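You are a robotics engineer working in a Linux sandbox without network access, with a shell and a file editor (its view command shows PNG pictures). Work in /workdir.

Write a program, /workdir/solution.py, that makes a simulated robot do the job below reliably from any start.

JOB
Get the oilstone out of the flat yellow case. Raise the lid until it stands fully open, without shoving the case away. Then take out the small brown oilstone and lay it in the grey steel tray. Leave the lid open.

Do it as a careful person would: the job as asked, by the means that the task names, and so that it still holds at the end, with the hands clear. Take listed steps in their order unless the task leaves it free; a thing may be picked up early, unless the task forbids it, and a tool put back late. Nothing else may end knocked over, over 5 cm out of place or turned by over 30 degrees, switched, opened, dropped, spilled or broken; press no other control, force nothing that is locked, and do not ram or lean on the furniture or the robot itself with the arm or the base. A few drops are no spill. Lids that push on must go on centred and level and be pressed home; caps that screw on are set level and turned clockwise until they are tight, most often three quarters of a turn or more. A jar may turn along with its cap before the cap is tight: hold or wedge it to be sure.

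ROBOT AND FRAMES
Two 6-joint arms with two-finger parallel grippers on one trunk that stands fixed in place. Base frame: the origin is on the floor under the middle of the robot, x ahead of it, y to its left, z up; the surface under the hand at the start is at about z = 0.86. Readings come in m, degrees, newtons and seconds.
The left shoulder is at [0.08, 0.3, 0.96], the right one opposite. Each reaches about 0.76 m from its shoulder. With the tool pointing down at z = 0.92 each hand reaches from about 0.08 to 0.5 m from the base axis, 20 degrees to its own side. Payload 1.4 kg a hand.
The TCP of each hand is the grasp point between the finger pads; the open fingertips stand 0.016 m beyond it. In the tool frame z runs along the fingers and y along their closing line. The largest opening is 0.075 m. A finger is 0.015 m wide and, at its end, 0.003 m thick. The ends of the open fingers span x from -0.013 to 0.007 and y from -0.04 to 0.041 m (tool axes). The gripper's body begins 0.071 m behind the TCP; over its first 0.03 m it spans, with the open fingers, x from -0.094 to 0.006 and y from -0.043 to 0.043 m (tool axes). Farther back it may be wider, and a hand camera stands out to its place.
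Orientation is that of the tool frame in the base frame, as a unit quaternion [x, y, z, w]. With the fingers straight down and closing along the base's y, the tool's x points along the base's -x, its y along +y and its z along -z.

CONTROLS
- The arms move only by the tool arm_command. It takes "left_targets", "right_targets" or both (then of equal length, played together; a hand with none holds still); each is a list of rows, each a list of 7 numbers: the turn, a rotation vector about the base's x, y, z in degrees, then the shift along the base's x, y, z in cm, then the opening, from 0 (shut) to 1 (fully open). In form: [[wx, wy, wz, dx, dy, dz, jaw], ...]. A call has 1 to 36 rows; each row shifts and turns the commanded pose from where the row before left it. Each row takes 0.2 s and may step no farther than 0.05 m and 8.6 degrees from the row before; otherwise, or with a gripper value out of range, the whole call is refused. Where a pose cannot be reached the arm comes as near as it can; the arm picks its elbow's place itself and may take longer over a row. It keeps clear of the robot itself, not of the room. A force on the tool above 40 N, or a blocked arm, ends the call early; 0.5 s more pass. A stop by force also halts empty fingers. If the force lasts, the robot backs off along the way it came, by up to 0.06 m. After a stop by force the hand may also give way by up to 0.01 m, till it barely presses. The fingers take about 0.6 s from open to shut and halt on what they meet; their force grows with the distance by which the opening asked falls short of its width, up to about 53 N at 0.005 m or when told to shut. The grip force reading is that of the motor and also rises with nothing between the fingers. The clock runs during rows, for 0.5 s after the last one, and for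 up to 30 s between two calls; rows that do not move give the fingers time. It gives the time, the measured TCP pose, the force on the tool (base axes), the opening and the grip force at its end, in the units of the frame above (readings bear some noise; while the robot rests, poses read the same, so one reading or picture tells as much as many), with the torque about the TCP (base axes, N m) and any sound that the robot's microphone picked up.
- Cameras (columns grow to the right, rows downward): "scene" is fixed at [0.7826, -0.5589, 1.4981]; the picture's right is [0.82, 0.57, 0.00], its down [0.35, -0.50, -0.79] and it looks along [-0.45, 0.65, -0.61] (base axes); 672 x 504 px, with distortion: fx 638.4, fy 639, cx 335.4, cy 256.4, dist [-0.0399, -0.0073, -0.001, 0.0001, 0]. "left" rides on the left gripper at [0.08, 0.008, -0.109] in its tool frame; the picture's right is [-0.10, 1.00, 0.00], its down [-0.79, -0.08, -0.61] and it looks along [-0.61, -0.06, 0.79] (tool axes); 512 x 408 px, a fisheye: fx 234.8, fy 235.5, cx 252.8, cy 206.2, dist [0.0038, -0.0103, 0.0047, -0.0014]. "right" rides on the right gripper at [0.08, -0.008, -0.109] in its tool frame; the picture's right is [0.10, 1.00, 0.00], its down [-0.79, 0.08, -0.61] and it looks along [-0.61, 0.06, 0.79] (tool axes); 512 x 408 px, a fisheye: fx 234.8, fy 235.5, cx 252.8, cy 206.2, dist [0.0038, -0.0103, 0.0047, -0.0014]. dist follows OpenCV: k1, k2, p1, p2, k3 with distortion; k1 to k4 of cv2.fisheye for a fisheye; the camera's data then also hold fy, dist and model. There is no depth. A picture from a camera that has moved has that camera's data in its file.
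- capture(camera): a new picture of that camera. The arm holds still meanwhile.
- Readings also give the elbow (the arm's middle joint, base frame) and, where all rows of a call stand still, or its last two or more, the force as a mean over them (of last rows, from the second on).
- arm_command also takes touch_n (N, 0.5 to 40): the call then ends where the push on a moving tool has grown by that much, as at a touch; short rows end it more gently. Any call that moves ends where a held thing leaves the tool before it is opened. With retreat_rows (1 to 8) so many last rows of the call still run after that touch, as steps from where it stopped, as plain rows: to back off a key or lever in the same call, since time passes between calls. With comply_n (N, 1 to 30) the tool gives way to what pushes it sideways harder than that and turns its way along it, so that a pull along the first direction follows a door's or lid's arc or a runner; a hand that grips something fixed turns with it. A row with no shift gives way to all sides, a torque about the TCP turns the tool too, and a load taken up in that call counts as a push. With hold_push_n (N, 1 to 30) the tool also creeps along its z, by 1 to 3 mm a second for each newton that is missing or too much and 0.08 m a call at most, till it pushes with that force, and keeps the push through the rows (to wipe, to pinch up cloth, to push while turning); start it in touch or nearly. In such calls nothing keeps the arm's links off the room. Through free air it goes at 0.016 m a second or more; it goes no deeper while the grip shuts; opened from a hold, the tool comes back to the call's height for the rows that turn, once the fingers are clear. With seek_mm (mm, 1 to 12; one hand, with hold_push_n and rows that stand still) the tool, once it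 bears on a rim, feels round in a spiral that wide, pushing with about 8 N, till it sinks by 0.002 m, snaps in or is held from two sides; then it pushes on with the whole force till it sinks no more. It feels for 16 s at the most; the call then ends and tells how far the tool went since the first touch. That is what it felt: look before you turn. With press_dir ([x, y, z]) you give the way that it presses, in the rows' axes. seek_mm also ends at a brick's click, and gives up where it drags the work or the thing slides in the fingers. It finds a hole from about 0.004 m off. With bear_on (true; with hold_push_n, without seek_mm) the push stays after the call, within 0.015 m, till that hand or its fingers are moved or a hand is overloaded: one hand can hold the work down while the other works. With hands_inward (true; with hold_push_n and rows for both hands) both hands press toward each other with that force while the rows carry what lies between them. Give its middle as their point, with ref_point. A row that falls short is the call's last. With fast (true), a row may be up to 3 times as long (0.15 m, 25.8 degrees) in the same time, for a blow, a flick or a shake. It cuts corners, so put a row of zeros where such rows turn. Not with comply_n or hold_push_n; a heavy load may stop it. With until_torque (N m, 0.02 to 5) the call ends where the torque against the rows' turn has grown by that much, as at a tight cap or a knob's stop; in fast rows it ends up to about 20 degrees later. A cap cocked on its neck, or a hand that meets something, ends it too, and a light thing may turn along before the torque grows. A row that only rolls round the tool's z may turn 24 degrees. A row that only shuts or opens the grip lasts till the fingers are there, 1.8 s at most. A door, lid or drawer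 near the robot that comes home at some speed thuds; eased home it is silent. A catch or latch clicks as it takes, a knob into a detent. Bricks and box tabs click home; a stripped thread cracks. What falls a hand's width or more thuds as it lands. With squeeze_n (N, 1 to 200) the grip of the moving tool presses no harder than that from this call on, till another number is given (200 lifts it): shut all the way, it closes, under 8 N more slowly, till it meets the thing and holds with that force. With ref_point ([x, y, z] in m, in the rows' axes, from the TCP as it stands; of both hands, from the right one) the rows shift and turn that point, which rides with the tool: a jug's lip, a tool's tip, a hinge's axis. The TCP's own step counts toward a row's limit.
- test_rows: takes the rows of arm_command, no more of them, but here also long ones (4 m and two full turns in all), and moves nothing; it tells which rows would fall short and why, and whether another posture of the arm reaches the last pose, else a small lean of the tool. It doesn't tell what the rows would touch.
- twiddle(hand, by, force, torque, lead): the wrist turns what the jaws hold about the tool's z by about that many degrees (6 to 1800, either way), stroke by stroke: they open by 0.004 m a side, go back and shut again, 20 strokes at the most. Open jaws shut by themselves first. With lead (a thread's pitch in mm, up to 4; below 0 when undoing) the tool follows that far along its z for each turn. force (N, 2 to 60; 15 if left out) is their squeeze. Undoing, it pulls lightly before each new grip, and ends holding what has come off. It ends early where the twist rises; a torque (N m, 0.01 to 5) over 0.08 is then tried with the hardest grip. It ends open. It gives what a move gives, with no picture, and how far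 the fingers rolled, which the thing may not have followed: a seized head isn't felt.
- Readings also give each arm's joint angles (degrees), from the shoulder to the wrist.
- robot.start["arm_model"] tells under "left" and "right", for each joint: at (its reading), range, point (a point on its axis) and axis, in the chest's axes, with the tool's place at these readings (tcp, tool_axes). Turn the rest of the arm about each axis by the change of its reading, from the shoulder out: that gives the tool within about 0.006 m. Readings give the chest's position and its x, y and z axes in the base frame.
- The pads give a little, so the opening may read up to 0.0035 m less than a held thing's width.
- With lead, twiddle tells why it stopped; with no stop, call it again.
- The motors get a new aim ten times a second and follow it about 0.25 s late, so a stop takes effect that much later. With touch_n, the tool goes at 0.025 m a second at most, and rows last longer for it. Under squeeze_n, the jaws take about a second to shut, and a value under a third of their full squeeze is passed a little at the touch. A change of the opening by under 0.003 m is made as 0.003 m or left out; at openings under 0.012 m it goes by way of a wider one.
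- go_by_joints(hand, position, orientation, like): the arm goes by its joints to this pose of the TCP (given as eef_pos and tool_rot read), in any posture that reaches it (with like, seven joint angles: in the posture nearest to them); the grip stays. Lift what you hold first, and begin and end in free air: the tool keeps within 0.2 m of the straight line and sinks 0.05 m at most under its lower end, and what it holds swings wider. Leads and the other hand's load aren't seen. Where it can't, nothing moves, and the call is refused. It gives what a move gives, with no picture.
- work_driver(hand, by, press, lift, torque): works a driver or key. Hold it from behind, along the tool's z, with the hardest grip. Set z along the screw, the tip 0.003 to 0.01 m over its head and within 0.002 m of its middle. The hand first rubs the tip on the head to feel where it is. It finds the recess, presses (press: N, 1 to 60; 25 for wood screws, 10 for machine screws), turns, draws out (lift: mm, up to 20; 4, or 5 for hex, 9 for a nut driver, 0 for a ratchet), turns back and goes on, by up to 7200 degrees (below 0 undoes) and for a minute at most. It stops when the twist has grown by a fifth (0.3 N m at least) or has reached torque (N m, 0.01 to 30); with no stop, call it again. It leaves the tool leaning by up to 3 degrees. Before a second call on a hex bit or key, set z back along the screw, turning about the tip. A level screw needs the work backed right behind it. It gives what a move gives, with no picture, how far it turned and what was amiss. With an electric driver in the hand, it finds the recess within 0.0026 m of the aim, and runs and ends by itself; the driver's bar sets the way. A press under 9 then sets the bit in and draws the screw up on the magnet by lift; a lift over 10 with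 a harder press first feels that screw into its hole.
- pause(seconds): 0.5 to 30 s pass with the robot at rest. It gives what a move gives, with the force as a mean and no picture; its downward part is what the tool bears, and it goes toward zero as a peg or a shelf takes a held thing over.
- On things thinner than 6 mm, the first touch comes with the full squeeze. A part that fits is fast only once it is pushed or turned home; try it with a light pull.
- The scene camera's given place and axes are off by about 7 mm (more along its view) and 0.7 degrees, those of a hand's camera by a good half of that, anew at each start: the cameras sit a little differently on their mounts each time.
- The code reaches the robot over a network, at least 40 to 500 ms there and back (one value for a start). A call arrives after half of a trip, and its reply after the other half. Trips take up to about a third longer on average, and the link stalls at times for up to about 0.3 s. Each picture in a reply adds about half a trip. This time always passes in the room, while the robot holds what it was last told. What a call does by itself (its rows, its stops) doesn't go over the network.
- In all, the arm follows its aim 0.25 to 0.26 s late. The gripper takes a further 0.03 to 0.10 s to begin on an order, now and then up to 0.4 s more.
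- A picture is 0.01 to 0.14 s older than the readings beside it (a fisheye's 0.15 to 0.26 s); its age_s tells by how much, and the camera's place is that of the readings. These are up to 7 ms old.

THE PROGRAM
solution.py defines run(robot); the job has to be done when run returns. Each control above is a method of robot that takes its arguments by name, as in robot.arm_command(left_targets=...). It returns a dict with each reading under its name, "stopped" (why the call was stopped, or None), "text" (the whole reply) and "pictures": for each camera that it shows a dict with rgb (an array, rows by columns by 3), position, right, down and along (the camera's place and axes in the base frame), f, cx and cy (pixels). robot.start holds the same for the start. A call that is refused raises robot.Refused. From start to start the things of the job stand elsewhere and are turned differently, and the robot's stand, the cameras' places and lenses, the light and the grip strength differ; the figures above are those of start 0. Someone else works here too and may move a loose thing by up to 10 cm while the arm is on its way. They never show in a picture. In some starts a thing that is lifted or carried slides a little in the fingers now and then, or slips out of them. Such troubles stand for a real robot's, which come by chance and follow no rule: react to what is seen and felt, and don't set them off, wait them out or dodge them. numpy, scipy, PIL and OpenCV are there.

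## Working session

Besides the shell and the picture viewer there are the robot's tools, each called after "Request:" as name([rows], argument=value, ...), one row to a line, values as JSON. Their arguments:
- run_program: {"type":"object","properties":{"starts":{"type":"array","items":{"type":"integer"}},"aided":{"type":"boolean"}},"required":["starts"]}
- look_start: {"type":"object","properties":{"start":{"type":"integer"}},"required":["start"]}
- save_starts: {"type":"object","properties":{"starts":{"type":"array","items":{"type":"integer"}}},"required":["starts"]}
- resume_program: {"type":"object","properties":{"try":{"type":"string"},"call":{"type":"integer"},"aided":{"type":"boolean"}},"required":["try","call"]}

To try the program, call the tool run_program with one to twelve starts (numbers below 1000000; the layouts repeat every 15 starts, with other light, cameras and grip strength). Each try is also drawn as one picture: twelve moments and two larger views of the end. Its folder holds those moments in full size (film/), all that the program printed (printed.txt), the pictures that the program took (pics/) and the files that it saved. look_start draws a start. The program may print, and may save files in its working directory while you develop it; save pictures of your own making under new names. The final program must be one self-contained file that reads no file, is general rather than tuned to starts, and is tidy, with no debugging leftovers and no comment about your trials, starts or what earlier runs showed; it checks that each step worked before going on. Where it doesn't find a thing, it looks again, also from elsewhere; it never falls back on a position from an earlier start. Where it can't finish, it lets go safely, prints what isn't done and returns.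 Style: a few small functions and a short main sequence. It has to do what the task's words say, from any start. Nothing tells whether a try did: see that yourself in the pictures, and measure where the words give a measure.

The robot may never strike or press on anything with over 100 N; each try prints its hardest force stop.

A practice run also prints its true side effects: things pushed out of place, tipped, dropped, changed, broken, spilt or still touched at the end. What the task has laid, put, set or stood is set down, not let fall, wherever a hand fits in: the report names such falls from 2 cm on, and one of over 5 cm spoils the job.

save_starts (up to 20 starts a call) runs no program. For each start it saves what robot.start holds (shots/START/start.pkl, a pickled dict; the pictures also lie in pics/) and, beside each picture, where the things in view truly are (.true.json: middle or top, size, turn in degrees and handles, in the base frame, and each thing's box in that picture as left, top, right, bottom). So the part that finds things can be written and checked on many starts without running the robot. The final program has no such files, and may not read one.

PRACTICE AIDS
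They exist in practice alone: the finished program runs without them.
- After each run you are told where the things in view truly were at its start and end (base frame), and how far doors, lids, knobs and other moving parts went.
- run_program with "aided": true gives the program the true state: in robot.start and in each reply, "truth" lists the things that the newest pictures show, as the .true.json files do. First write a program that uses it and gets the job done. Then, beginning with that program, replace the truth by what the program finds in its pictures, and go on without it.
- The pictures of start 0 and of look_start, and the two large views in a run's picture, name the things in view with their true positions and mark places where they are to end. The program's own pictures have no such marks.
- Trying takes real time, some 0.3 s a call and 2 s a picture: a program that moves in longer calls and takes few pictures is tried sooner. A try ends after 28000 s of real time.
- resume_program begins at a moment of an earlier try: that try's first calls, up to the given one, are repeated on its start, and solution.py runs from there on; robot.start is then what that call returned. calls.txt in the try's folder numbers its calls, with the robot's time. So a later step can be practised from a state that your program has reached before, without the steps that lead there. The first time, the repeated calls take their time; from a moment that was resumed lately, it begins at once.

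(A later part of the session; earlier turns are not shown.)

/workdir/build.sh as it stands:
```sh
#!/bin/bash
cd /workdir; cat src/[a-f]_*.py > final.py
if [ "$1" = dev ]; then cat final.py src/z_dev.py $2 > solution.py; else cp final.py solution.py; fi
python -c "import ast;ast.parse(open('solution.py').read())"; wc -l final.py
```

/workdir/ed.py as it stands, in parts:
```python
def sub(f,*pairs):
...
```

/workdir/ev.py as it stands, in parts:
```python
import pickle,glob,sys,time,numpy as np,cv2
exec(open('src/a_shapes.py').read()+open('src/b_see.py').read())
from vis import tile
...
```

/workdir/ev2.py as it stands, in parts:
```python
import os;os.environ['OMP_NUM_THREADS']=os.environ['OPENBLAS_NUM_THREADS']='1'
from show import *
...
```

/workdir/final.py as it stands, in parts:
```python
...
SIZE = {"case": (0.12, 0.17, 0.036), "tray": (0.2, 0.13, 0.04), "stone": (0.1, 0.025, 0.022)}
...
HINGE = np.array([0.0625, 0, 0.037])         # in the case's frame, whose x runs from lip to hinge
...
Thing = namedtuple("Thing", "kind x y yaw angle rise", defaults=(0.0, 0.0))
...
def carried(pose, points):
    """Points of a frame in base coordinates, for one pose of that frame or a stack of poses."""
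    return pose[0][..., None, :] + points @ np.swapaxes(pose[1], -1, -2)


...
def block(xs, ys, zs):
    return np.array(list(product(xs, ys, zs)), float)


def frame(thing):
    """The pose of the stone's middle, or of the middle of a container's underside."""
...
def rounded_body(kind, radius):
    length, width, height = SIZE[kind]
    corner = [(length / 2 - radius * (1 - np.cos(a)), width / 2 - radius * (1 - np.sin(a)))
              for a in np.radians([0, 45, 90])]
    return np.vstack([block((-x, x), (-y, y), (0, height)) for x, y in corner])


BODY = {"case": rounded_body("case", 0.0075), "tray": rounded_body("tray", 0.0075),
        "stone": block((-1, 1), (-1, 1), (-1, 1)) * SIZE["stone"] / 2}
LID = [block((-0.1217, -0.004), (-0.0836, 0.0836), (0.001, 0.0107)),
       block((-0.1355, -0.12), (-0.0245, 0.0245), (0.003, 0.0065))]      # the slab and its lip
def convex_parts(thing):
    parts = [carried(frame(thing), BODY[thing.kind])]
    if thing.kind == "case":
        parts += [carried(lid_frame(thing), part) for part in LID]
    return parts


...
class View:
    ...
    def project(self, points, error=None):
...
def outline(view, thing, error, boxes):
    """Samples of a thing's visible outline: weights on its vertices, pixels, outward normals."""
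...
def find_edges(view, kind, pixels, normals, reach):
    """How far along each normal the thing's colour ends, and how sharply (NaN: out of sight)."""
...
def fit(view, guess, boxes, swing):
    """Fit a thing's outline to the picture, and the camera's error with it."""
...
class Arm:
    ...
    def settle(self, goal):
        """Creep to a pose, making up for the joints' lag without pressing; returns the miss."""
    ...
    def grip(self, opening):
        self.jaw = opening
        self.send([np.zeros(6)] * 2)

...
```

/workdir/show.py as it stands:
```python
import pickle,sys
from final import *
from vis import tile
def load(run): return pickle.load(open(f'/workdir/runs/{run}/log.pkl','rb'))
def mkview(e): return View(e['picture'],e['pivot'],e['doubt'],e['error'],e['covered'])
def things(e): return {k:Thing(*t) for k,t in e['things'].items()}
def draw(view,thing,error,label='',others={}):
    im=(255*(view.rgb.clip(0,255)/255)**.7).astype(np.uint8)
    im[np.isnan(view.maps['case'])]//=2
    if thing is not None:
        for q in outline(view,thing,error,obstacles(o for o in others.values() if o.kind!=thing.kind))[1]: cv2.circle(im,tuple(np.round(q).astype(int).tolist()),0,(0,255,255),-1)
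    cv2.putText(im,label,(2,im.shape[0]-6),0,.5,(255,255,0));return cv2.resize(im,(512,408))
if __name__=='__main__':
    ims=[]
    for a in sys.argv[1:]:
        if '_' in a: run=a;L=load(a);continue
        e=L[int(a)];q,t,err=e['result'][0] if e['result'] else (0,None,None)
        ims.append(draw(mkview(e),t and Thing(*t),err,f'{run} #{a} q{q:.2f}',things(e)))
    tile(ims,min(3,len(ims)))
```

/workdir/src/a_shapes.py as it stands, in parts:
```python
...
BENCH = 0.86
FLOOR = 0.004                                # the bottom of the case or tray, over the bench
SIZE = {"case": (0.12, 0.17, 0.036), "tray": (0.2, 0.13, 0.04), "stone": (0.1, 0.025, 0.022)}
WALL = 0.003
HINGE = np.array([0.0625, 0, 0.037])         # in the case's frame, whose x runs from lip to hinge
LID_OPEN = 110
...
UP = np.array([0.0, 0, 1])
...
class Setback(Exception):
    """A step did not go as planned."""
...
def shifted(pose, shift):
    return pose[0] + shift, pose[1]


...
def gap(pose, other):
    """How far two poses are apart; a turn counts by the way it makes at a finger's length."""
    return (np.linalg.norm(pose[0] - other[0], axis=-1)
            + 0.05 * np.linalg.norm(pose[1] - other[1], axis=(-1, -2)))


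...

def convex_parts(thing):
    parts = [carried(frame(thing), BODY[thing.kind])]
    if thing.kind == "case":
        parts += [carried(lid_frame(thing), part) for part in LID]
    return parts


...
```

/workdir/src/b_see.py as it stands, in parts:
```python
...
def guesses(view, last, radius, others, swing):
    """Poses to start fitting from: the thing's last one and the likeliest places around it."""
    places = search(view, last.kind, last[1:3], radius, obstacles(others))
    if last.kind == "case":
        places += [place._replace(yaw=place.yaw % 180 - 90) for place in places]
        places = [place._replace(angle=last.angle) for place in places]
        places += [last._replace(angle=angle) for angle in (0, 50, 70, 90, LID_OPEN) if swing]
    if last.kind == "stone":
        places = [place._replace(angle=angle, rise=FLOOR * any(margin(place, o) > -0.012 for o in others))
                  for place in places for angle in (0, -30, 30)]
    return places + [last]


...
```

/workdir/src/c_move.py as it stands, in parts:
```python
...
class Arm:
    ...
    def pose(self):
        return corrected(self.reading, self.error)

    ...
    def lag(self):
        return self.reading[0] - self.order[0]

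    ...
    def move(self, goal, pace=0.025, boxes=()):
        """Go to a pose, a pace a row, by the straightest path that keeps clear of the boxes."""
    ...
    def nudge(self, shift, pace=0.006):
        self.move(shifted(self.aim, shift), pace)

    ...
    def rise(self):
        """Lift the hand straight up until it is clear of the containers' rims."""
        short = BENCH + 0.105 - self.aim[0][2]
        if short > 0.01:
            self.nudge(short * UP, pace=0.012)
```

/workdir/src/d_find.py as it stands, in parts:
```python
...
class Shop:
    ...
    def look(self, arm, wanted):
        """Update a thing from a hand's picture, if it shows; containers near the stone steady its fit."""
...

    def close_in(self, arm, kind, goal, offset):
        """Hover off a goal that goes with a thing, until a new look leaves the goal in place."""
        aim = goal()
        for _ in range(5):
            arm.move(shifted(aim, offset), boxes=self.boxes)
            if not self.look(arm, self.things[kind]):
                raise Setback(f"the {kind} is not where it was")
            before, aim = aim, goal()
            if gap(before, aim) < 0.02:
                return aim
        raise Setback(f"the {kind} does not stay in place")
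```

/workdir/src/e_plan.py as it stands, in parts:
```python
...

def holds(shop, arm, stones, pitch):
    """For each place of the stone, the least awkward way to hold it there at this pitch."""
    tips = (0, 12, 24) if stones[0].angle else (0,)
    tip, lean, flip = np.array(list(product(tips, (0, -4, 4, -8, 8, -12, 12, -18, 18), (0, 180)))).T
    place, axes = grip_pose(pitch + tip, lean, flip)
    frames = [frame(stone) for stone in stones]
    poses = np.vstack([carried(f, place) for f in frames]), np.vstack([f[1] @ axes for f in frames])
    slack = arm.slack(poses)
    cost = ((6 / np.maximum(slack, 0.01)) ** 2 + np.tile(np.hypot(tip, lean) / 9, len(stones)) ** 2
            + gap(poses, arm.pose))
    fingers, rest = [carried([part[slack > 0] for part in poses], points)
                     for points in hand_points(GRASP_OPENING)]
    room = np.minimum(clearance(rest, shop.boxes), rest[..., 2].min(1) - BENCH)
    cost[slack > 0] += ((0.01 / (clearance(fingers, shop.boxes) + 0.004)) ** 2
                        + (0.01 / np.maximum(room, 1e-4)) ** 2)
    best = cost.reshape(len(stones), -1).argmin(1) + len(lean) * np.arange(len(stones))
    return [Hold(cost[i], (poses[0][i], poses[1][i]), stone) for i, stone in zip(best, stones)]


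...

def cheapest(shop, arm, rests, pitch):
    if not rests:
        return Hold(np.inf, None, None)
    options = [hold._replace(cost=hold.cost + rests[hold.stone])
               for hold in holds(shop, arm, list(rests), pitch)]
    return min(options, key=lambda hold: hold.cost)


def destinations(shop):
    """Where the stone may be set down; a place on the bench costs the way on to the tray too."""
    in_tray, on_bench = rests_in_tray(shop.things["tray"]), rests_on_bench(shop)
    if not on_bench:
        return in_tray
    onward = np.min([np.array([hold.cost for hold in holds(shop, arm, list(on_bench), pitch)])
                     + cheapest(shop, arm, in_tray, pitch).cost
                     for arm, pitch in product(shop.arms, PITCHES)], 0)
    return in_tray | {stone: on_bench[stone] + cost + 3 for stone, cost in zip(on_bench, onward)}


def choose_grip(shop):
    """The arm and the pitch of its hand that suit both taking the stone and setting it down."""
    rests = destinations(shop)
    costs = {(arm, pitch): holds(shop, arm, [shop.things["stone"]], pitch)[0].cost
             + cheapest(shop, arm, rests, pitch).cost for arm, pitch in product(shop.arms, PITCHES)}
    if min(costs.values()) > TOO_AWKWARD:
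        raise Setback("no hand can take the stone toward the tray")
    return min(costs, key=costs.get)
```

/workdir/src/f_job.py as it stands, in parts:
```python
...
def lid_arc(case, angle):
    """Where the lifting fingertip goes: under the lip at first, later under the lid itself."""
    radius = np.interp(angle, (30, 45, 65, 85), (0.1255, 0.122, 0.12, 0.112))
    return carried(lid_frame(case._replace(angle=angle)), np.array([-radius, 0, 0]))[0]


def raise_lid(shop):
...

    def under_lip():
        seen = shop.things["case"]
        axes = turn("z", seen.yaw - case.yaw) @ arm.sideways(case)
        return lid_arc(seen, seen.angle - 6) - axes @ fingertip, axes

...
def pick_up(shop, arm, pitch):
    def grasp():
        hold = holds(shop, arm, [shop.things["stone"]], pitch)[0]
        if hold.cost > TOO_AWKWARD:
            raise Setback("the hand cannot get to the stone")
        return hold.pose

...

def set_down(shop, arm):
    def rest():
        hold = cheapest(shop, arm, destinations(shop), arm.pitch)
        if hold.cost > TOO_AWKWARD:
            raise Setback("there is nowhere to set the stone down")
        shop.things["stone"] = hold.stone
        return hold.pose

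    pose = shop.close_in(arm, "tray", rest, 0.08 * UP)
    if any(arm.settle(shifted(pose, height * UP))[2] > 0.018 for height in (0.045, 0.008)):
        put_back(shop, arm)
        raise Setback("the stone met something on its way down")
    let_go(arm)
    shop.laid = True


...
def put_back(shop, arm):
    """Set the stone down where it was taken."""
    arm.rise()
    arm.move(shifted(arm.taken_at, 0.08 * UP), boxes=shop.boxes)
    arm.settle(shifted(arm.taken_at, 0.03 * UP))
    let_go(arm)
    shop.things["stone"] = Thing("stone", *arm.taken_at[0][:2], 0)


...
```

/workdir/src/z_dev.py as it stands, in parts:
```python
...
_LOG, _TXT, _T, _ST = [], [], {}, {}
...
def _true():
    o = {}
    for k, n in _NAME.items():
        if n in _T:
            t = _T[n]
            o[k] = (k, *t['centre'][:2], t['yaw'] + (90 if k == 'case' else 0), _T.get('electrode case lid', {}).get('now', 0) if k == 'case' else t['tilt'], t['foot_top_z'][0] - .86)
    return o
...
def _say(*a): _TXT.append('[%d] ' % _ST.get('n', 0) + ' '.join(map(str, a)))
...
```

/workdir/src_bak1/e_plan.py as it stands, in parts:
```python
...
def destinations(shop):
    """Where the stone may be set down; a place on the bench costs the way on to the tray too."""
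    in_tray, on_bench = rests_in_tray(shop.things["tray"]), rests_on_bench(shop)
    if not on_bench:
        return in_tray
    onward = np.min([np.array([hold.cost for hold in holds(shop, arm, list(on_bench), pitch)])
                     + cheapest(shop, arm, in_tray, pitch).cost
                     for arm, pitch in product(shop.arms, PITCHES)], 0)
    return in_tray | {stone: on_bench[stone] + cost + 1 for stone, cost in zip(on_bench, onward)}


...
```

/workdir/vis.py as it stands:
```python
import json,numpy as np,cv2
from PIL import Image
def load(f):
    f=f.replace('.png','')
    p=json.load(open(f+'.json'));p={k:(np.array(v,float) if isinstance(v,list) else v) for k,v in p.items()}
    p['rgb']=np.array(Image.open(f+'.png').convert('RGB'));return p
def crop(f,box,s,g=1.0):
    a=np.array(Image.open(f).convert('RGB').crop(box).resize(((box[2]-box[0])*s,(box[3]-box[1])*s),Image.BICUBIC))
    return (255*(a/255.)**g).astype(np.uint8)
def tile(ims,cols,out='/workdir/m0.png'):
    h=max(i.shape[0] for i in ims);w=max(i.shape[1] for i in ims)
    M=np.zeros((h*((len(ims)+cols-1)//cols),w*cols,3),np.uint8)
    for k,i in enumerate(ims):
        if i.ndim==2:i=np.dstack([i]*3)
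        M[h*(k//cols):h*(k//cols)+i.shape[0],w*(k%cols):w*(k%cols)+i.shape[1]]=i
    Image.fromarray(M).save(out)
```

```bash
cd /workdir && cat > calib.py <<'E'
import os;os.environ['OMP_NUM_THREADS']='1'
from show import *
import final as F,glob
np.set_printoptions(suppress=True,linewidth=200,precision=4)
names='hx hz lx0 lx1 ly lz0 lz1 px0 py pz0 pz1 L W H'.split()
P0=np.array([F.HINGE[0],F.HINGE[2],LID[0][0,0],LID[0][-1,0],LID[0][-1,1],LID[0][0,2],LID[0][-1,2],LID[1][0,0],LID[1][-1,1],LID[1][0,2],LID[1][-1,2],*SIZE['case']])
sig=np.array([.002]*11+[.0002]*3)
def setp(p):
    F.HINGE[:]=p[0],0,p[1];F.LID[0]=block(p[2:4],(-p[4],p[4]),p[5:7]);F.LID[1]=block((p[7],-.12),(-p[8],p[8]),p[9:11])
    F.SIZE['case']=tuple(p[11:]);F.BODY['case']=rounded_body('case',.0075)
E=[]
for d in sorted(glob.glob('runs/009*/log.pkl')+glob.glob('runs/010*/log.pkl')):
    run=d.split('/')[1]
    for i,e in enumerate(load(run)[:40]):
        if e['kind']=='case' and e['radius']<.3 and 'case' in e['true'] and e['result'][0][0]>.58:
            v=mkview(e);v.maps={'case':v.maps['case']};q,t,err=e['result'][0]
            E.append((v,Thing(*t)._replace(angle=round(e['true']['case'][4])),run,i,e['swing']))
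print(len(E))
p=P0.copy()
def report():
    o=[fit(v,t,[],10) for v,t,run,i,sw in E if sw and t.angle and run[:3]=='010']
    print([round(s.thing.angle) for s in o],np.mean([s.quality for s in o]))
report()
for it in range(3):
    H=np.diag(1/sig**2);g=(p-P0)/sig**2;Q=[]
    for v,t,run,i,sw in E:
        setp(p);s=fit(v,t,[],0);Q.append(s.quality)
        w,pix,n=outline(v,s.thing,s.error,[]);off,sh=find_edges(v,'case',pix,n,3);m=sh>.2
        x0=np.r_[s.error,s.thing[1:4]]
        def res(x,p):
            setp(p);return (((v.project(w@np.vstack(convex_parts(Thing('case',*x[3:],t.angle))),x[:3])-pix)*n).sum(1)-off)[m]
        r=res(x0,p);W=1/(1+r**2)/8
        A=np.array([(res(x0+1e-5*e,p)-r)/1e-5 for e in np.eye(6)]);B=np.array([(res(x0,p+1e-5*e)-r)/1e-5 for e in np.eye(len(p))])
        K=np.linalg.inv((A*W)@A.T+np.diag(1/np.array([.01,3,3,.04,.04,20])**2));BA=(B*W)@A.T
        H+=(B*W)@B.T-BA@K@BA.T;g+=(B*W)@r-BA@K@((A*W)@r)
    p=p-np.linalg.solve(H,g);setp(p);print(np.mean(Q),dict(zip(names,np.round(p,4).tolist())));report()
E
time python calib.py
```

```text
211
[105, 108, 109, 109, 106, 105, 107, 107, 105, 105, 105, 105, 106, 106, 108, 107, 105, 105, 106] 0.788547976368217
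0.7311886389474117 {'hx': 0.0633, 'hz': 0.0365, 'lx0': -0.1217, 'lx1': -0.0038, 'ly': 0.0843, 'lz0': 0.0007, 'lz1': 0.0105, 'px0': -0.1352, 'py': 0.0246, 'pz0': 0.0028, 'pz1': 0.0055, 'L': 0.1203, 'W': 0.1701, 'H': 0.035}
[107, 108, 109, 109, 107, 106, 108, 108, 106, 107, 107, 107, 107, 107, 109, 108, 106, 107, 107] 0.8065636028116439
0.7469674920086519 {'hx': 0.0636, 'hz': 0.0364, 'lx0': -0.1218, 'lx1': -0.0036, 'ly': 0.0846, 'lz0': 0.0005, 'lz1': 0.0104, 'px0': -0.135, 'py': 0.0247, 'pz0': 0.0025, 'pz1': 0.0048, 'L': 0.1204, 'W': 0.1701, 'H': 0.0347}
[108, 109, 110, 109, 107, 107, 109, 108, 107, 108, 107, 107, 107, 108, 109, 108, 107, 107, 108] 0.8122879589559634
0.7521946501769344 {'hx': 0.0637, 'hz': 0.0364, 'lx0': -0.1218, 'lx1': -0.0036, 'ly': 0.0848, 'lz0': 0.0003, 'lz1': 0.0104, 'px0': -0.1349, 'py': 0.0247, 'pz0': 0.0023, 'pz1': 0.0045, 'L': 0.1205, 'W': 0.1701, 'H': 0.0345}
[108, 109, 110, 110, 108, 107, 109, 108, 107, 108, 108, 108, 108, 108, 109, 108, 107, 108, 108] 0.8141134199970276
real	0m43.828s
user	0m42.637s
sys	0m1.104s
```

```bash
cd /workdir && python - <<'E'
from ed import sub
sub('a_shapes.py','"case": (0.12, 0.17, 0.036)','"case": (0.12, 0.17, 0.035)','np.array([0.0625, 0, 0.037])','np.array([0.064, 0, 0.0364])',
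('LID = [','\n\ndef convex_parts'),'''LID = [block((-0.122, -0.004), (-0.085, 0.085), (0, 0.0104)),            # the slab
       block((-0.135, -0.12), (-0.025, 0.025), (0.002, 0.0045))]         # its lip
''')
sub('b_see.py','for place in places for angle in (0, -30, 30)]','for place in places + [last] for angle in (0, -30, 30)]')
sub('c_move.py',('        short = BENCH + 0.105',None),'''        for _ in range(2):
            short = BENCH + 0.105 - self.pose[0][2]
            if short > 0.015:
                self.nudge((short + max(self.lag[2], 0)) * UP, pace=0.012)

''')
sub('d_find.py',('    def close_in',None),'''    def close_in(self, arm, kind, goal, offset):
        """Hover off a goal that goes with a thing, until a new look leaves the goal in place."""
        aim = goal(None)
        for _ in range(5):
            arm.move(shifted(aim, offset), boxes=self.boxes)
            if not self.look(arm, self.things[kind]):
                raise Setback(f"the {kind} is not where it was")
            before, aim = aim, goal(aim)
            if gap(before, aim) < 0.02:
                return aim
        raise Setback(f"the {kind} does not stay in place")

''')
sub('e_plan.py','''def holds(shop, arm, stones, pitch):
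    """For each place of the stone, the least awkward way to hold it there at this pitch."""''',
'''def holds(shop, arm, stones, pitch, before=None):
    """For each place of the stone, the least awkward hold, preferably like a pose chosen before."""''',
'''            + gap(poses, arm.pose))''','''            + (50 * gap(poses, before) if before else gap(poses, arm.pose)))''',
'def cheapest(shop, arm, rests, pitch):','def cheapest(shop, arm, rests, pitch, before=None):',
'holds(shop, arm, list(rests), pitch)]','holds(shop, arm, list(rests), pitch, before)]',
'{(arm, pitch): holds(','{(arm, pitch): 3 * holds(',
'np.array([hold.cost for hold in holds(shop, arm, list(on_bench)','np.array([3 * hold.cost for hold in holds(shop, arm, list(on_bench)',
'on_bench[stone] + cost + 3 for','on_bench[stone] + cost + 1 for')
sub('f_job.py','(0.1255, 0.122, 0.12, 0.112)','(0.127, 0.123, 0.1205, 0.112)','def under_lip():','def under_lip(_):',
'def grasp():','def grasp(before):','[shop.things["stone"]], pitch)[0]','[shop.things["stone"]], pitch, before)[0]',
'def rest():','def rest(before):','destinations(shop), arm.pitch)','destinations(shop), arm.pitch, before)',
'        shop.things["stone"] = hold.stone\n','',
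'    shop.things["stone"] = Thing("stone", *arm.taken_at[0][:2], 0)\n','',
'''    set_down(shop, arm)
    return False''','''    try:
        set_down(shop, arm)
    finally:                                 # laid or lost, it is to be sought under the hand
        (x, y, _), axes = arm.pose
        shop.things["stone"] = Thing("stone", x, y, np.degrees(np.arctan2(-axes[0, 1], axes[1, 1])))
    return False''')
E
./build.sh dev; python plantest.py
```

```text
880 final.py
0 right 36 pick 0.6 slack 25.1 lean 0 place 4.1 slack 28.3 lean 0 [0.52  0.011 0.   ] margin -0.116 room 0.039 1.1s
1 right 41 pick 0.6 slack 26.7 lean 0 place 7.6 slack 5.8 lean 12 [5.32e-01 1.26e-01 1.81e+02] margin 0.018 room 0.005 0.4s
2 right 36 pick 0.6 slack 25.1 lean 0 place 4.0 slack 26.5 lean 0 [0.52  0.016 0.   ] margin -0.115 room 0.044 1.3s
3 right 36 pick 0.5 slack 29.1 lean 0 place 3.6 slack 10.5 lean -4 [5.29e-01 4.90e-02 2.61e+02] margin 0.026 room 0.010 0.4s
4 right 36 pick 0.6 slack 25.1 lean 0 place 3.8 slack 20.5 lean 0 [0.52  0.032 0.   ] margin -0.126 room 0.058 1.8s
5 right 41 pick 0.6 slack 35.6 lean 0 place 1.7 slack 11.8 lean 4 [  0.513   0.06  -16.   ] margin 0.047 room 0.022 0.5s
6 right 30 pick 0.6 slack 16.0 lean 0 place 1.3 slack 11.4 lean 0 [ 0.494  0.    96.   ] margin 0.047 room 0.028 0.5s
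7 right 41 pick 1.1 slack 11.5 lean -4 place 5.2 slack 31.8 lean 0 [ 5.30e-01 -2.00e-02  1.65e+02] margin -0.131 room 0.057 0.7s
8 right 36 pick 0.6 slack 25.1 lean 0 place 4.1 slack 23.5 lean 0 [4.80e-01 3.00e-02 1.65e+02] margin -0.108 room 0.052 1.2s
9 right 41 pick 0.6 slack 22.1 lean 0 place 4.1 slack 7.1 lean -8 [5.41e-01 5.90e-02 2.72e+02] margin 0.026 room 0.009 1.6s
10 right 41 pick 0.6 slack 20.9 lean 0 place 4.9 slack 4.9 lean -8 [ 0.55   0.117 54.   ] margin 0.027 room 0.009 0.7s
11 right 41 pick 0.7 slack 13.9 lean 0 place 3.0 slack 7.3 lean 0 [ 0.515  0.143 43.   ] margin 0.026 room 0.016 2.0s
12 right 36 pick 0.6 slack 20.7 lean 0 place 1.5 slack 24.8 lean 0 [5.31e-01 3.00e-02 2.34e+02] margin 0.037 room 0.021 0.4s
13 right 41 pick 0.6 slack 35.6 lean 0 place 2.1 slack 9.7 lean 0 [ 0.512  0.113 72.   ] margin 0.037 room 0.018 0.5s
14 right 41 pick 0.7 slack 13.9 lean 0 place 2.4 slack 15.2 lean 0 [ 0.503  0.121 22.   ] margin 0.026 room 0.016 1.9s
```

```bash
cd /workdir && grep -c "before" final.py && cat > src/y_drop.py <<'E'

# dev: release the stone at an awkward place once, to practise the recovery
_LAY={0:((.52,-.15),(.526,.172)),1:((.52,-.15),(.546,.112)),2:((.52,-.15),(.498,.182)),3:((.47,-.2),(.536,.03)),4:((.52,-.15),(.481,.214)),5:((.47,-.15),(.513,.06)),6:((.52,-.25),(.494,0)),7:((.57,-.2),(.63,.16)),8:((.52,-.15),(.539,.17)),9:((.47,-.25),(.53,.076)),10:((.52,-.2),(.574,.124)),11:((.52,-.25),(.521,.162)),12:((.52,-.2),(.531,.03)),13:((.47,-.15),(.512,.113)),14:((.52,-.25),(.523,.118))}
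# container, offset in its frame, yaw in its frame
_DROP={0:('case',(0,.07),90),2:('case',(-.01,.10),110),11:('case',(-.035,.06),45),4:('case',(0,.098),0),
       6:('tray',(-.085,0),0),12:('tray',(0,0),0),9:('tray',(-.03,.08),100),5:('case',(0,.105),100),13:('tray',(.085,0),0),3:('case',(0,.09),120),
       14:('tray',(-.03,-.075),80),1:('case',(-.01,.12),130),7:('case',(-.02,.075),110),8:('case',(-.05,.03),110),10:('case',(-.065,.03),110)}
_sd = set_down
def set_down(shop, arm):
    if _ST.get('done'): return _sd(shop, arm)
    _ST['done'] = 1
    tr = _true(); k = min(_LAY, key=lambda k: np.hypot(*np.subtract(_LAY[k][1], tr['tray'][1:3])) + np.hypot(*np.subtract(_LAY[k][0], tr['case'][1:3])))
    kind, off, yaw = _DROP[k]; t = shop.things[kind]
    p = carried(frame(t), np.array([*off, 0]))[0]
    _say('>> DEV drop', k)
    things, shop.things = shop.things, {}
    h = holds(shop, arm, [Thing('stone', p[0], p[1], t.yaw + yaw, 0, .065)], arm.pitch)[0]
    shop.things = things
    arm.move(h.pose); arm.settle(h.pose)
    arm.load = []; arm.grip(0.05); arm.grip(0)
    raise Setback('dev')
E
./build.sh dev src/y_drop.py
```

```text
11
880 final.py
```

Request:
run_program(starts=[0,2,11,6,9,5], aided=true)

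```text
start 0: the program ran to its end; ended at 244 s after 153 calls; force stops 0; side effects: none; picture: runs/011_start0/film.png
truly, at the start (base frame, m): electrode case lid middle [0.519, -0.15, 0.904], turned to -0.0 degrees (shut 0.0, open 110.0); oilstone middle [0.52, -0.15, 0.875], turned -90.0 degrees; arbor tray top [0.526, 0.172, 0.864], turned -171.0 degrees; arbor tray middle [0.526, 0.172, 0.88], turned -171.0 degrees; yellow electrode case middle [0.52, -0.15, 0.878], turned -90.0 degrees; left bench drawer middle [0.58, 0.28, 0.71], slid to 0.0 (shut 0.0, open 0.36); middle bench drawer middle [0.58, -0.2, 0.71], slid to 0.0 (shut 0.0, open 0.36); bright burr middle [0.71, 0.341, 0.866], slid to -0.0 (shut 0.0, open 0.003); nylon blank middle [0.71, -0.38, 0.882], turned -90.0 degrees; nylon pip middle [0.71, -0.38, 0.904], slid to -0.0 (shut 0.0, open 0.005); steel flat middle [0.71, 0.42, 0.866], turned -90.0 degrees; aluminium blank middle [0.695, -0.46, 0.882], turned -90.0 degrees; dull burr middle [0.77, 0.341, 0.866], slid to 0.0 (shut 0.0, open 0.003); knurled nut middle [0.75, -0.15, 0.898], turned -90.0 degrees; brass blank middle [0.69, -0.55, 0.882], turned -90.0 degrees; brass pip middle [0.69, -0.55, 0.904], slid to 0.0 (shut 0.0, open 0.005)
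truly, at the end (base frame, m): electrode case lid middle [0.611, -0.15, 0.954], turned to 110.0 degrees (shut 0.0, open 110.0); oilstone middle [0.53, 0.164, 0.875], turned -171.0 degrees; arbor tray top [0.527, 0.169, 0.864], turned -171.0 degrees; arbor tray middle [0.527, 0.169, 0.88], turned -171.0 degrees; yellow electrode case middle [0.52, -0.15, 0.878], turned -90.0 degrees
truly, parts that move: electrode case lid turns from 0 (shut) to 110 (open) degrees: -0 at the start, -0 to 110 on the way, 110 at the end; left bench drawer slides from 0 (shut) to 360 (open) mm: 0 at the start, 0 to 0 on the way, 0 at the end; middle bench drawer slides from 0 (shut) to 360 (open) mm: 0 at the start, 0 to 0 on the way, 0 at the end; bright burr slides from 0 (shut) to 3 (open) mm: -0 at the start, -0 to -0 on the way, -0 at the end; nylon pip slides from 0 (shut) to 5 (open) mm: -0 at the start, -0 to -0 on the way, -0 at the end; dull burr slides from 0 (shut) to 3 (open) mm: 0 at the start, 0 to 0 on the way, 0 at the end; brass pip slides from 0 (shut) to 5 (open) mm: 0 at the start, 0 to 0 on the way, 0 at the end; front bush slides from 0 (shut) to 16 (open) mm: 0 at the start, 0 to 0 on the way, 0 at the end
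Setback: the fingers met something on their way down to the stone.
Setback: dev.
Setback: the stone is not between the fingers.
Done: the lid stands open and the oilstone lies in the tray.

start 2: the program ran to its end; ended at 408 s after 187 calls; force stops 0; side effects: none; picture: runs/011_start2/film.png
truly, at the start (base frame, m): electrode case lid middle [0.519, -0.15, 0.904], turned to -0.0 degrees (shut 0.0, open 110.0); oilstone middle [0.52, -0.15, 0.875], turned -90.0 degrees; arbor tray top [0.498, 0.182, 0.864], turned 159.0 degrees; yellow electrode case middle [0.52, -0.15, 0.878], turned -90.0 degrees; arbor tray middle [0.498, 0.182, 0.88], turned 159.0 degrees; middle bench drawer middle [0.58, -0.2, 0.71], slid to 0.0 (shut 0.0, open 0.36); nylon blank middle [0.71, -0.38, 0.882], turned -90.0 degrees; nylon pip middle [0.71, -0.38, 0.904], slid to -0.0 (shut 0.0, open 0.005); left bench drawer middle [0.58, 0.28, 0.71], slid to 0.0 (shut 0.0, open 0.36); aluminium blank middle [0.695, -0.46, 0.882], turned -90.0 degrees; aluminium pip middle [0.695, -0.46, 0.904], slid to -0.0 (shut 0.0, open 0.005); brass blank middle [0.69, -0.55, 0.882], turned -90.0 degrees; knurled nut middle [0.75, -0.15, 0.898], turned -90.0 degrees; fixture plate middle [0.75, -0.11, 0.882], turned -90.0 degrees; bright burr middle [0.71, 0.341, 0.866], slid to -0.0 (shut 0.0, open 0.003); steel flat middle [0.71, 0.42, 0.866], turned -90.0 degrees
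truly, at the end (base frame, m): electrode case lid middle [0.611, -0.151, 0.954], turned to 110.0 degrees (shut 0.0, open 110.0); oilstone middle [0.496, 0.174, 0.876], turned -22.0 degrees; arbor tray top [0.498, 0.182, 0.864], turned 159.0 degrees; arbor tray middle [0.498, 0.182, 0.88], turned 159.0 degrees; yellow electrode case middle [0.521, -0.15, 0.878], turned -91.0 degrees
truly, parts that move: electrode case lid turns from 0 (shut) to 110 (open) degrees: -0 at the start, -0 to 110 on the way, 110 at the end; middle bench drawer slides from 0 (shut) to 360 (open) mm: 0 at the start, 0 to 0 on the way, 0 at the end; nylon pip slides from 0 (shut) to 5 (open) mm: -0 at the start, -0 to -0 on the way, -0 at the end; left bench drawer slides from 0 (shut) to 360 (open) mm: 0 at the start, 0 to 0 on the way, 0 at the end; aluminium pip slides from 0 (shut) to 5 (open) mm: -0 at the start, -0 to -0 on the way, -0 at the end; bright burr slides from 0 (shut) to 3 (open) mm: -0 at the start, -0 to -0 on the way, -0 at the end; front bush slides from 0 (shut) to 16 (open) mm: 0 at the start, 0 to 0 on the way, 0 at the end; press ram slides from 0 (shut) to 60 (open) mm: 0 at the start, 0 to 0 on the way, 0 at the end
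Setback: dev.
Setback: the stone is not where it was.
Setback: the stone is not where it was.
Setback: the stone is not where it was.
Setback: the stone is not where it was.
Setback: the stone is not where it was.
Setback: the stone had to be drawn away from a wall first.
Setback: the stone is not where it was.
Setback: the stone is not where it was.
Setback: the hand cannot get to the stone.
Setback: the stone had to be drawn away from a wall first.
Done: the lid stands open and the oilstone lies in the tray.

start 11: the program ran to its end; ended at 206 s after 113 calls; force stops 0; side effects: none; picture: runs/011_start11/film.png
truly, at the start (base frame, m): electrode case lid middle [0.519, -0.25, 0.904], turned to -0.0 degrees (shut 0.0, open 110.0); oilstone middle [0.52, -0.25, 0.875], turned -90.0 degrees; arbor tray top [0.521, 0.162, 0.864], turned -107.0 degrees; yellow electrode case middle [0.52, -0.25, 0.878], turned -90.0 degrees; arbor tray middle [0.521, 0.162, 0.88], turned -107.0 degrees; middle bench drawer middle [0.58, -0.3, 0.71], slid to 0.0 (shut 0.0, open 0.36); left bench drawer middle [0.58, 0.18, 0.71], slid to 0.0 (shut 0.0, open 0.36); steel flat middle [0.71, 0.32, 0.866], turned -90.0 degrees; bright burr middle [0.71, 0.241, 0.866], slid to -0.0 (shut 0.0, open 0.003); knurled nut middle [0.75, -0.25, 0.898], turned -90.0 degrees; nylon blank middle [0.71, -0.48, 0.882], turned -90.0 degrees; nylon pip middle [0.71, -0.48, 0.904], slid to -0.0 (shut 0.0, open 0.005); fixture plate middle [0.75, -0.21, 0.882], turned -90.0 degrees; steel flat middle [0.77, 0.32, 0.866], turned -90.0 degrees; knurled nut middle [0.75, -0.17, 0.898], turned -90.0 degrees; dull burr middle [0.77, 0.241, 0.866], slid to 0.0 (shut 0.0,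 open 0.003)
truly, at the end (base frame, m): electrode case lid middle [0.612, -0.251, 0.954], turned to 110.0 degrees (shut 0.0, open 110.0); oilstone middle [0.525, 0.164, 0.875], turned 73.0 degrees; arbor tray top [0.521, 0.162, 0.864], turned -107.0 degrees; yellow electrode case middle [0.521, -0.252, 0.878], turned -89.0 degrees; arbor tray middle [0.521, 0.162, 0.88], turned -107.0 degrees
truly, parts that move: electrode case lid turns from 0 (shut) to 110 (open) degrees: -0 at the start, -0 to 110 on the way, 110 at the end; middle bench drawer slides from 0 (shut) to 360 (open) mm: 0 at the start, 0 to 0 on the way, 0 at the end; left bench drawer slides from 0 (shut) to 360 (open) mm: 0 at the start, 0 to 0 on the way, 0 at the end; bright burr slides from 0 (shut) to 3 (open) mm: -0 at the start, -0 to -0 on the way, -0 at the end; nylon pip slides from 0 (shut) to 5 (open) mm: -0 at the start, -0 to -0 on the way, -0 at the end; dull burr slides from 0 (shut) to 3 (open) mm: 0 at the start, 0 to 0 on the way, 0 at the end; aluminium pip slides from 0 (shut) to 5 (open) mm: -0 at the start, -0 to -0 on the way, -0 at the end; front bush slides from 0 (shut) to 16 (open) mm: 0 at the start, 0 to 0 on the way, 0 at the end
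Setback: dev.
Done: the lid stands open and the oilstone lies in the tray.

start 6: the program ran to its end; ended at 202 s after 129 calls; force stops 0; side effects: none; picture: runs/011_start6/film.png
truly, at the start (base frame, m): electrode case lid middle [0.519, -0.25, 0.904], turned to -0.0 degrees (shut 0.0, open 110.0); arbor tray top [0.494, -0.001, 0.864], turned 96.0 degrees; yellow electrode case middle [0.52, -0.25, 0.878], turned -90.0 degrees; middle bench drawer middle [0.58, -0.3, 0.71], slid to 0.0 (shut 0.0, open 0.36); left bench drawer middle [0.58, 0.18, 0.71], slid to 0.0 (shut 0.0, open 0.36); arbor tray middle [0.494, -0.001, 0.88], turned 96.0 degrees; steel flat middle [0.71, 0.32, 0.866], turned -90.0 degrees; bright burr middle [0.71, 0.241, 0.866], slid to -0.0 (shut 0.0, open 0.003); knurled nut middle [0.75, -0.25, 0.898], turned -90.0 degrees; nylon blank middle [0.71, -0.48, 0.882], turned -90.0 degrees; nylon pip middle [0.71, -0.48, 0.904], slid to -0.0 (shut 0.0, open 0.005); fixture plate middle [0.75, -0.21, 0.882], turned -90.0 degrees; knurled nut middle [0.75, -0.17, 0.898], turned -90.0 degrees; steel flat middle [0.77, 0.32, 0.866], turned -90.0 degrees; dull burr middle [0.77, 0.241, 0.866], slid to 0.0 (shut 0.0, open 0.003); aluminium blank middle [0.695, -0.56, 0.882], turned -90.0 degrees
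truly, at the end (base frame, m): electrode case lid middle [0.611, -0.25, 0.954], turned to 110.0 degrees (shut 0.0, open 110.0); oilstone middle [0.495, -0.004, 0.875], turned -83.0 degrees; arbor tray top [0.494, -0.001, 0.864], turned 96.0 degrees; yellow electrode case middle [0.521, -0.25, 0.878], turned -90.0 degrees; arbor tray middle [0.494, -0.001, 0.88], turned 96.0 degrees
truly, parts that move: electrode case lid turns from 0 (shut) to 110 (open) degrees: -0 at the start, -0 to 110 on the way, 110 at the end; middle bench drawer slides from 0 (shut) to 360 (open) mm: 0 at the start, 0 to 0 on the way, 0 at the end; left bench drawer slides from 0 (shut) to 360 (open) mm: 0 at the start, 0 to 0 on the way, 0 at the end; bright burr slides from 0 (shut) to 3 (open) mm: -0 at the start, -0 to -0 on the way, -0 at the end; nylon pip slides from 0 (shut) to 5 (open) mm: -0 at the start, -0 to -0 on the way, -0 at the end; dull burr slides from 0 (shut) to 3 (open) mm: 0 at the start, 0 to 0 on the way, 0 at the end; aluminium pip slides from 0 (shut) to 5 (open) mm: -0 at the start, -0 to -0 on the way, -0 at the end; front bush slides from 0 (shut) to 16 (open) mm: 0 at the start, 0 to 0 on the way, 0 at the end
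Setback: the stone is not where it was.
Setback: the stone is not between the fingers.
Setback: the stone is not between the fingers.
Setback: dev.
Done: the lid stands open and the oilstone lies in the tray.

start 9: the program ran to its end; ended at 207 s after 127 calls; force stops 0; side effects: arbor tray was pushed out of place; picture: runs/011_start9/film.png
truly, at the start (base frame, m): electrode case lid middle [0.469, -0.25, 0.904], turned to -0.0 degrees (shut 0.0, open 110.0); oilstone middle [0.47, -0.25, 0.875], turned -90.0 degrees; arbor tray top [0.53, 0.076, 0.864], turned 122.0 degrees; yellow electrode case middle [0.47, -0.25, 0.878], turned -90.0 degrees; left bench drawer middle [0.53, 0.18, 0.71], slid to 0.0 (shut 0.0, open 0.36); arbor tray middle [0.53, 0.076, 0.88], turned 122.0 degrees; steel flat middle [0.66, 0.32, 0.866], turned -90.0 degrees; bright burr middle [0.66, 0.241, 0.866], slid to -0.0 (shut 0.0, open 0.003); middle bench drawer middle [0.53, -0.3, 0.71], slid to 0.0 (shut 0.0, open 0.36); steel flat middle [0.72, 0.32, 0.866], turned -90.0 degrees; knurled nut middle [0.7, -0.25, 0.898], turned -90.0 degrees; nylon blank middle [0.66, -0.48, 0.882], turned -90.0 degrees; fixture plate middle [0.7, -0.21, 0.882], turned -90.0 degrees; knurled nut middle [0.7, -0.17, 0.898], turned -90.0 degrees; aluminium blank middle [0.645, -0.56, 0.882], turned -90.0 degrees; aluminium pip middle [0.645, -0.56, 0.904], slid to -0.0 (shut 0.0, open 0.005)
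truly, at the end (base frame, m): electrode case lid middle [0.561, -0.25, 0.954], turned to 110.0 degrees (shut 0.0, open 110.0); oilstone middle [0.608, 0.268, 0.875], turned 166.0 degrees; arbor tray top [0.622, 0.251, 0.864], turned 136.0 degrees; yellow electrode case middle [0.47, -0.25, 0.878], turned -90.0 degrees; arbor tray middle [0.622, 0.251, 0.88], turned 136.0 degrees; steel flat middle [0.684, 0.349, 0.866], turned -72.0 degrees; middle bench drawer middle [0.53, -0.3, 0.71], slid to 0.0 (shut 0.0, open 0.36); knurled nut middle [0.7, -0.25, 0.898], turned -90.0 degrees; left bench drawer middle [0.53, 0.18, 0.71], slid to 0.0 (shut 0.0, open 0.36)
truly, parts that move: electrode case lid turns from 0 (shut) to 110 (open) degrees: -0 at the start, -0 to 110 on the way, 110 at the end; left bench drawer slides from 0 (shut) to 360 (open) mm: 0 at the start, 0 to 0 on the way, 0 at the end; bright burr slides from 0 (shut) to 3 (open) mm: -0 at the start, -0 to -0 on the way, 0 at the end; middle bench drawer slides from 0 (shut) to 360 (open) mm: 0 at the start, 0 to 0 on the way, 0 at the end; aluminium pip slides from 0 (shut) to 5 (open) mm: -0 at the start, -0 to -0 on the way, -0 at the end; front bush slides from 0 (shut) to 16 (open) mm: 0 at the start, 0 to 0 on the way, 0 at the end; press ram slides from 0 (shut) to 60 (open) mm: 0 at the start, 0 to 0 on the way, 0 at the end; rear bush slides from 0 (shut) to 16 (open) mm: 0 at the start, 0 to 0 on the way, 0 at the end
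Setback: the fingers met something on their way down to the stone.
Setback: dev.
Setback: the tray is not where it was.
Done: the lid stands open and the oilstone lies in the tray.

start 5: the program ran to its end; ended at 132 s after 90 calls; force stops 0; side effects: none; picture: runs/011_start5/film.png
truly, at the start (base frame, m): electrode case lid middle [0.469, -0.15, 0.904], turned to -0.0 degrees (shut 0.0, open 110.0); oilstone middle [0.47, -0.15, 0.875], turned -90.0 degrees; arbor tray top [0.513, 0.06, 0.864], turned -16.0 degrees; yellow electrode case middle [0.47, -0.15, 0.878], turned -90.0 degrees; left bench drawer middle [0.53, 0.28, 0.71], slid to 0.0 (shut 0.0, open 0.36); middle bench drawer middle [0.53, -0.2, 0.71], slid to 0.0 (shut 0.0, open 0.36); bright burr middle [0.66, 0.341, 0.866], slid to -0.0 (shut 0.0, open 0.003); arbor tray middle [0.513, 0.06, 0.88], turned -16.0 degrees; nylon blank middle [0.66, -0.38, 0.882], turned -90.0 degrees; steel flat middle [0.66, 0.42, 0.866], turned -90.0 degrees; aluminium blank middle [0.645, -0.46, 0.882], turned -90.0 degrees; aluminium pip middle [0.645, -0.46, 0.904], slid to -0.0 (shut 0.0, open 0.005); dull burr middle [0.72, 0.341, 0.866], slid to 0.0 (shut 0.0, open 0.003); knurled nut middle [0.7, -0.15, 0.898], turned -90.0 degrees; steel flat middle [0.72, 0.42, 0.866], turned -90.0 degrees; brass blank middle [0.64, -0.55, 0.882], turned -90.0 degrees
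truly, at the end (base frame, m): electrode case lid middle [0.562, -0.151, 0.954], turned to 110.0 degrees (shut 0.0, open 110.0); oilstone middle [0.517, 0.054, 0.876], turned -15.0 degrees; arbor tray top [0.513, 0.061, 0.864], turned -16.0 degrees; yellow electrode case middle [0.471, -0.15, 0.878], turned -91.0 degrees; arbor tray middle [0.513, 0.061, 0.88], turned -16.0 degrees; nylon blank middle [0.66, -0.38, 0.882], turned -90.0 degrees; bright burr middle [0.66, 0.341, 0.866], slid to -0.0 (shut 0.0, open 0.003); aluminium blank middle [0.645, -0.46, 0.882], turned -90.0 degrees; steel flat middle [0.66, 0.42, 0.866], turned -90.0 degrees; left bench drawer middle [0.53, 0.28, 0.71], slid to 0.0 (shut 0.0, open 0.36)
truly, parts that move: electrode case lid turns from 0 (shut) to 110 (open) degrees: -0 at the start, -0 to 110 on the way, 110 at the end; left bench drawer slides from 0 (shut) to 360 (open) mm: 0 at the start, 0 to 0 on the way, 0 at the end; middle bench drawer slides from 0 (shut) to 360 (open) mm: 0 at the start, 0 to 0 on the way, 0 at the end; bright burr slides from 0 (shut) to 3 (open) mm: -0 at the start, -0 to -0 on the way, -0 at the end; aluminium pip slides from 0 (shut) to 5 (open) mm: -0 at the start, -0 to -0 on the way, -0 at the end; dull burr slides from 0 (shut) to 3 (open) mm: 0 at the start, 0 to 0 on the way, 0 at the end; brass pip slides from 0 (shut) to 5 (open) mm: 0 at the start, 0 to 0 on the way, 0 at the end; front bush slides from 0 (shut) to 16 (open) mm: 0 at the start, 0 to 0 on the way, 0 at the end
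Setback: dev.
Done: the lid stands open and the oilstone lies in the tray.
```

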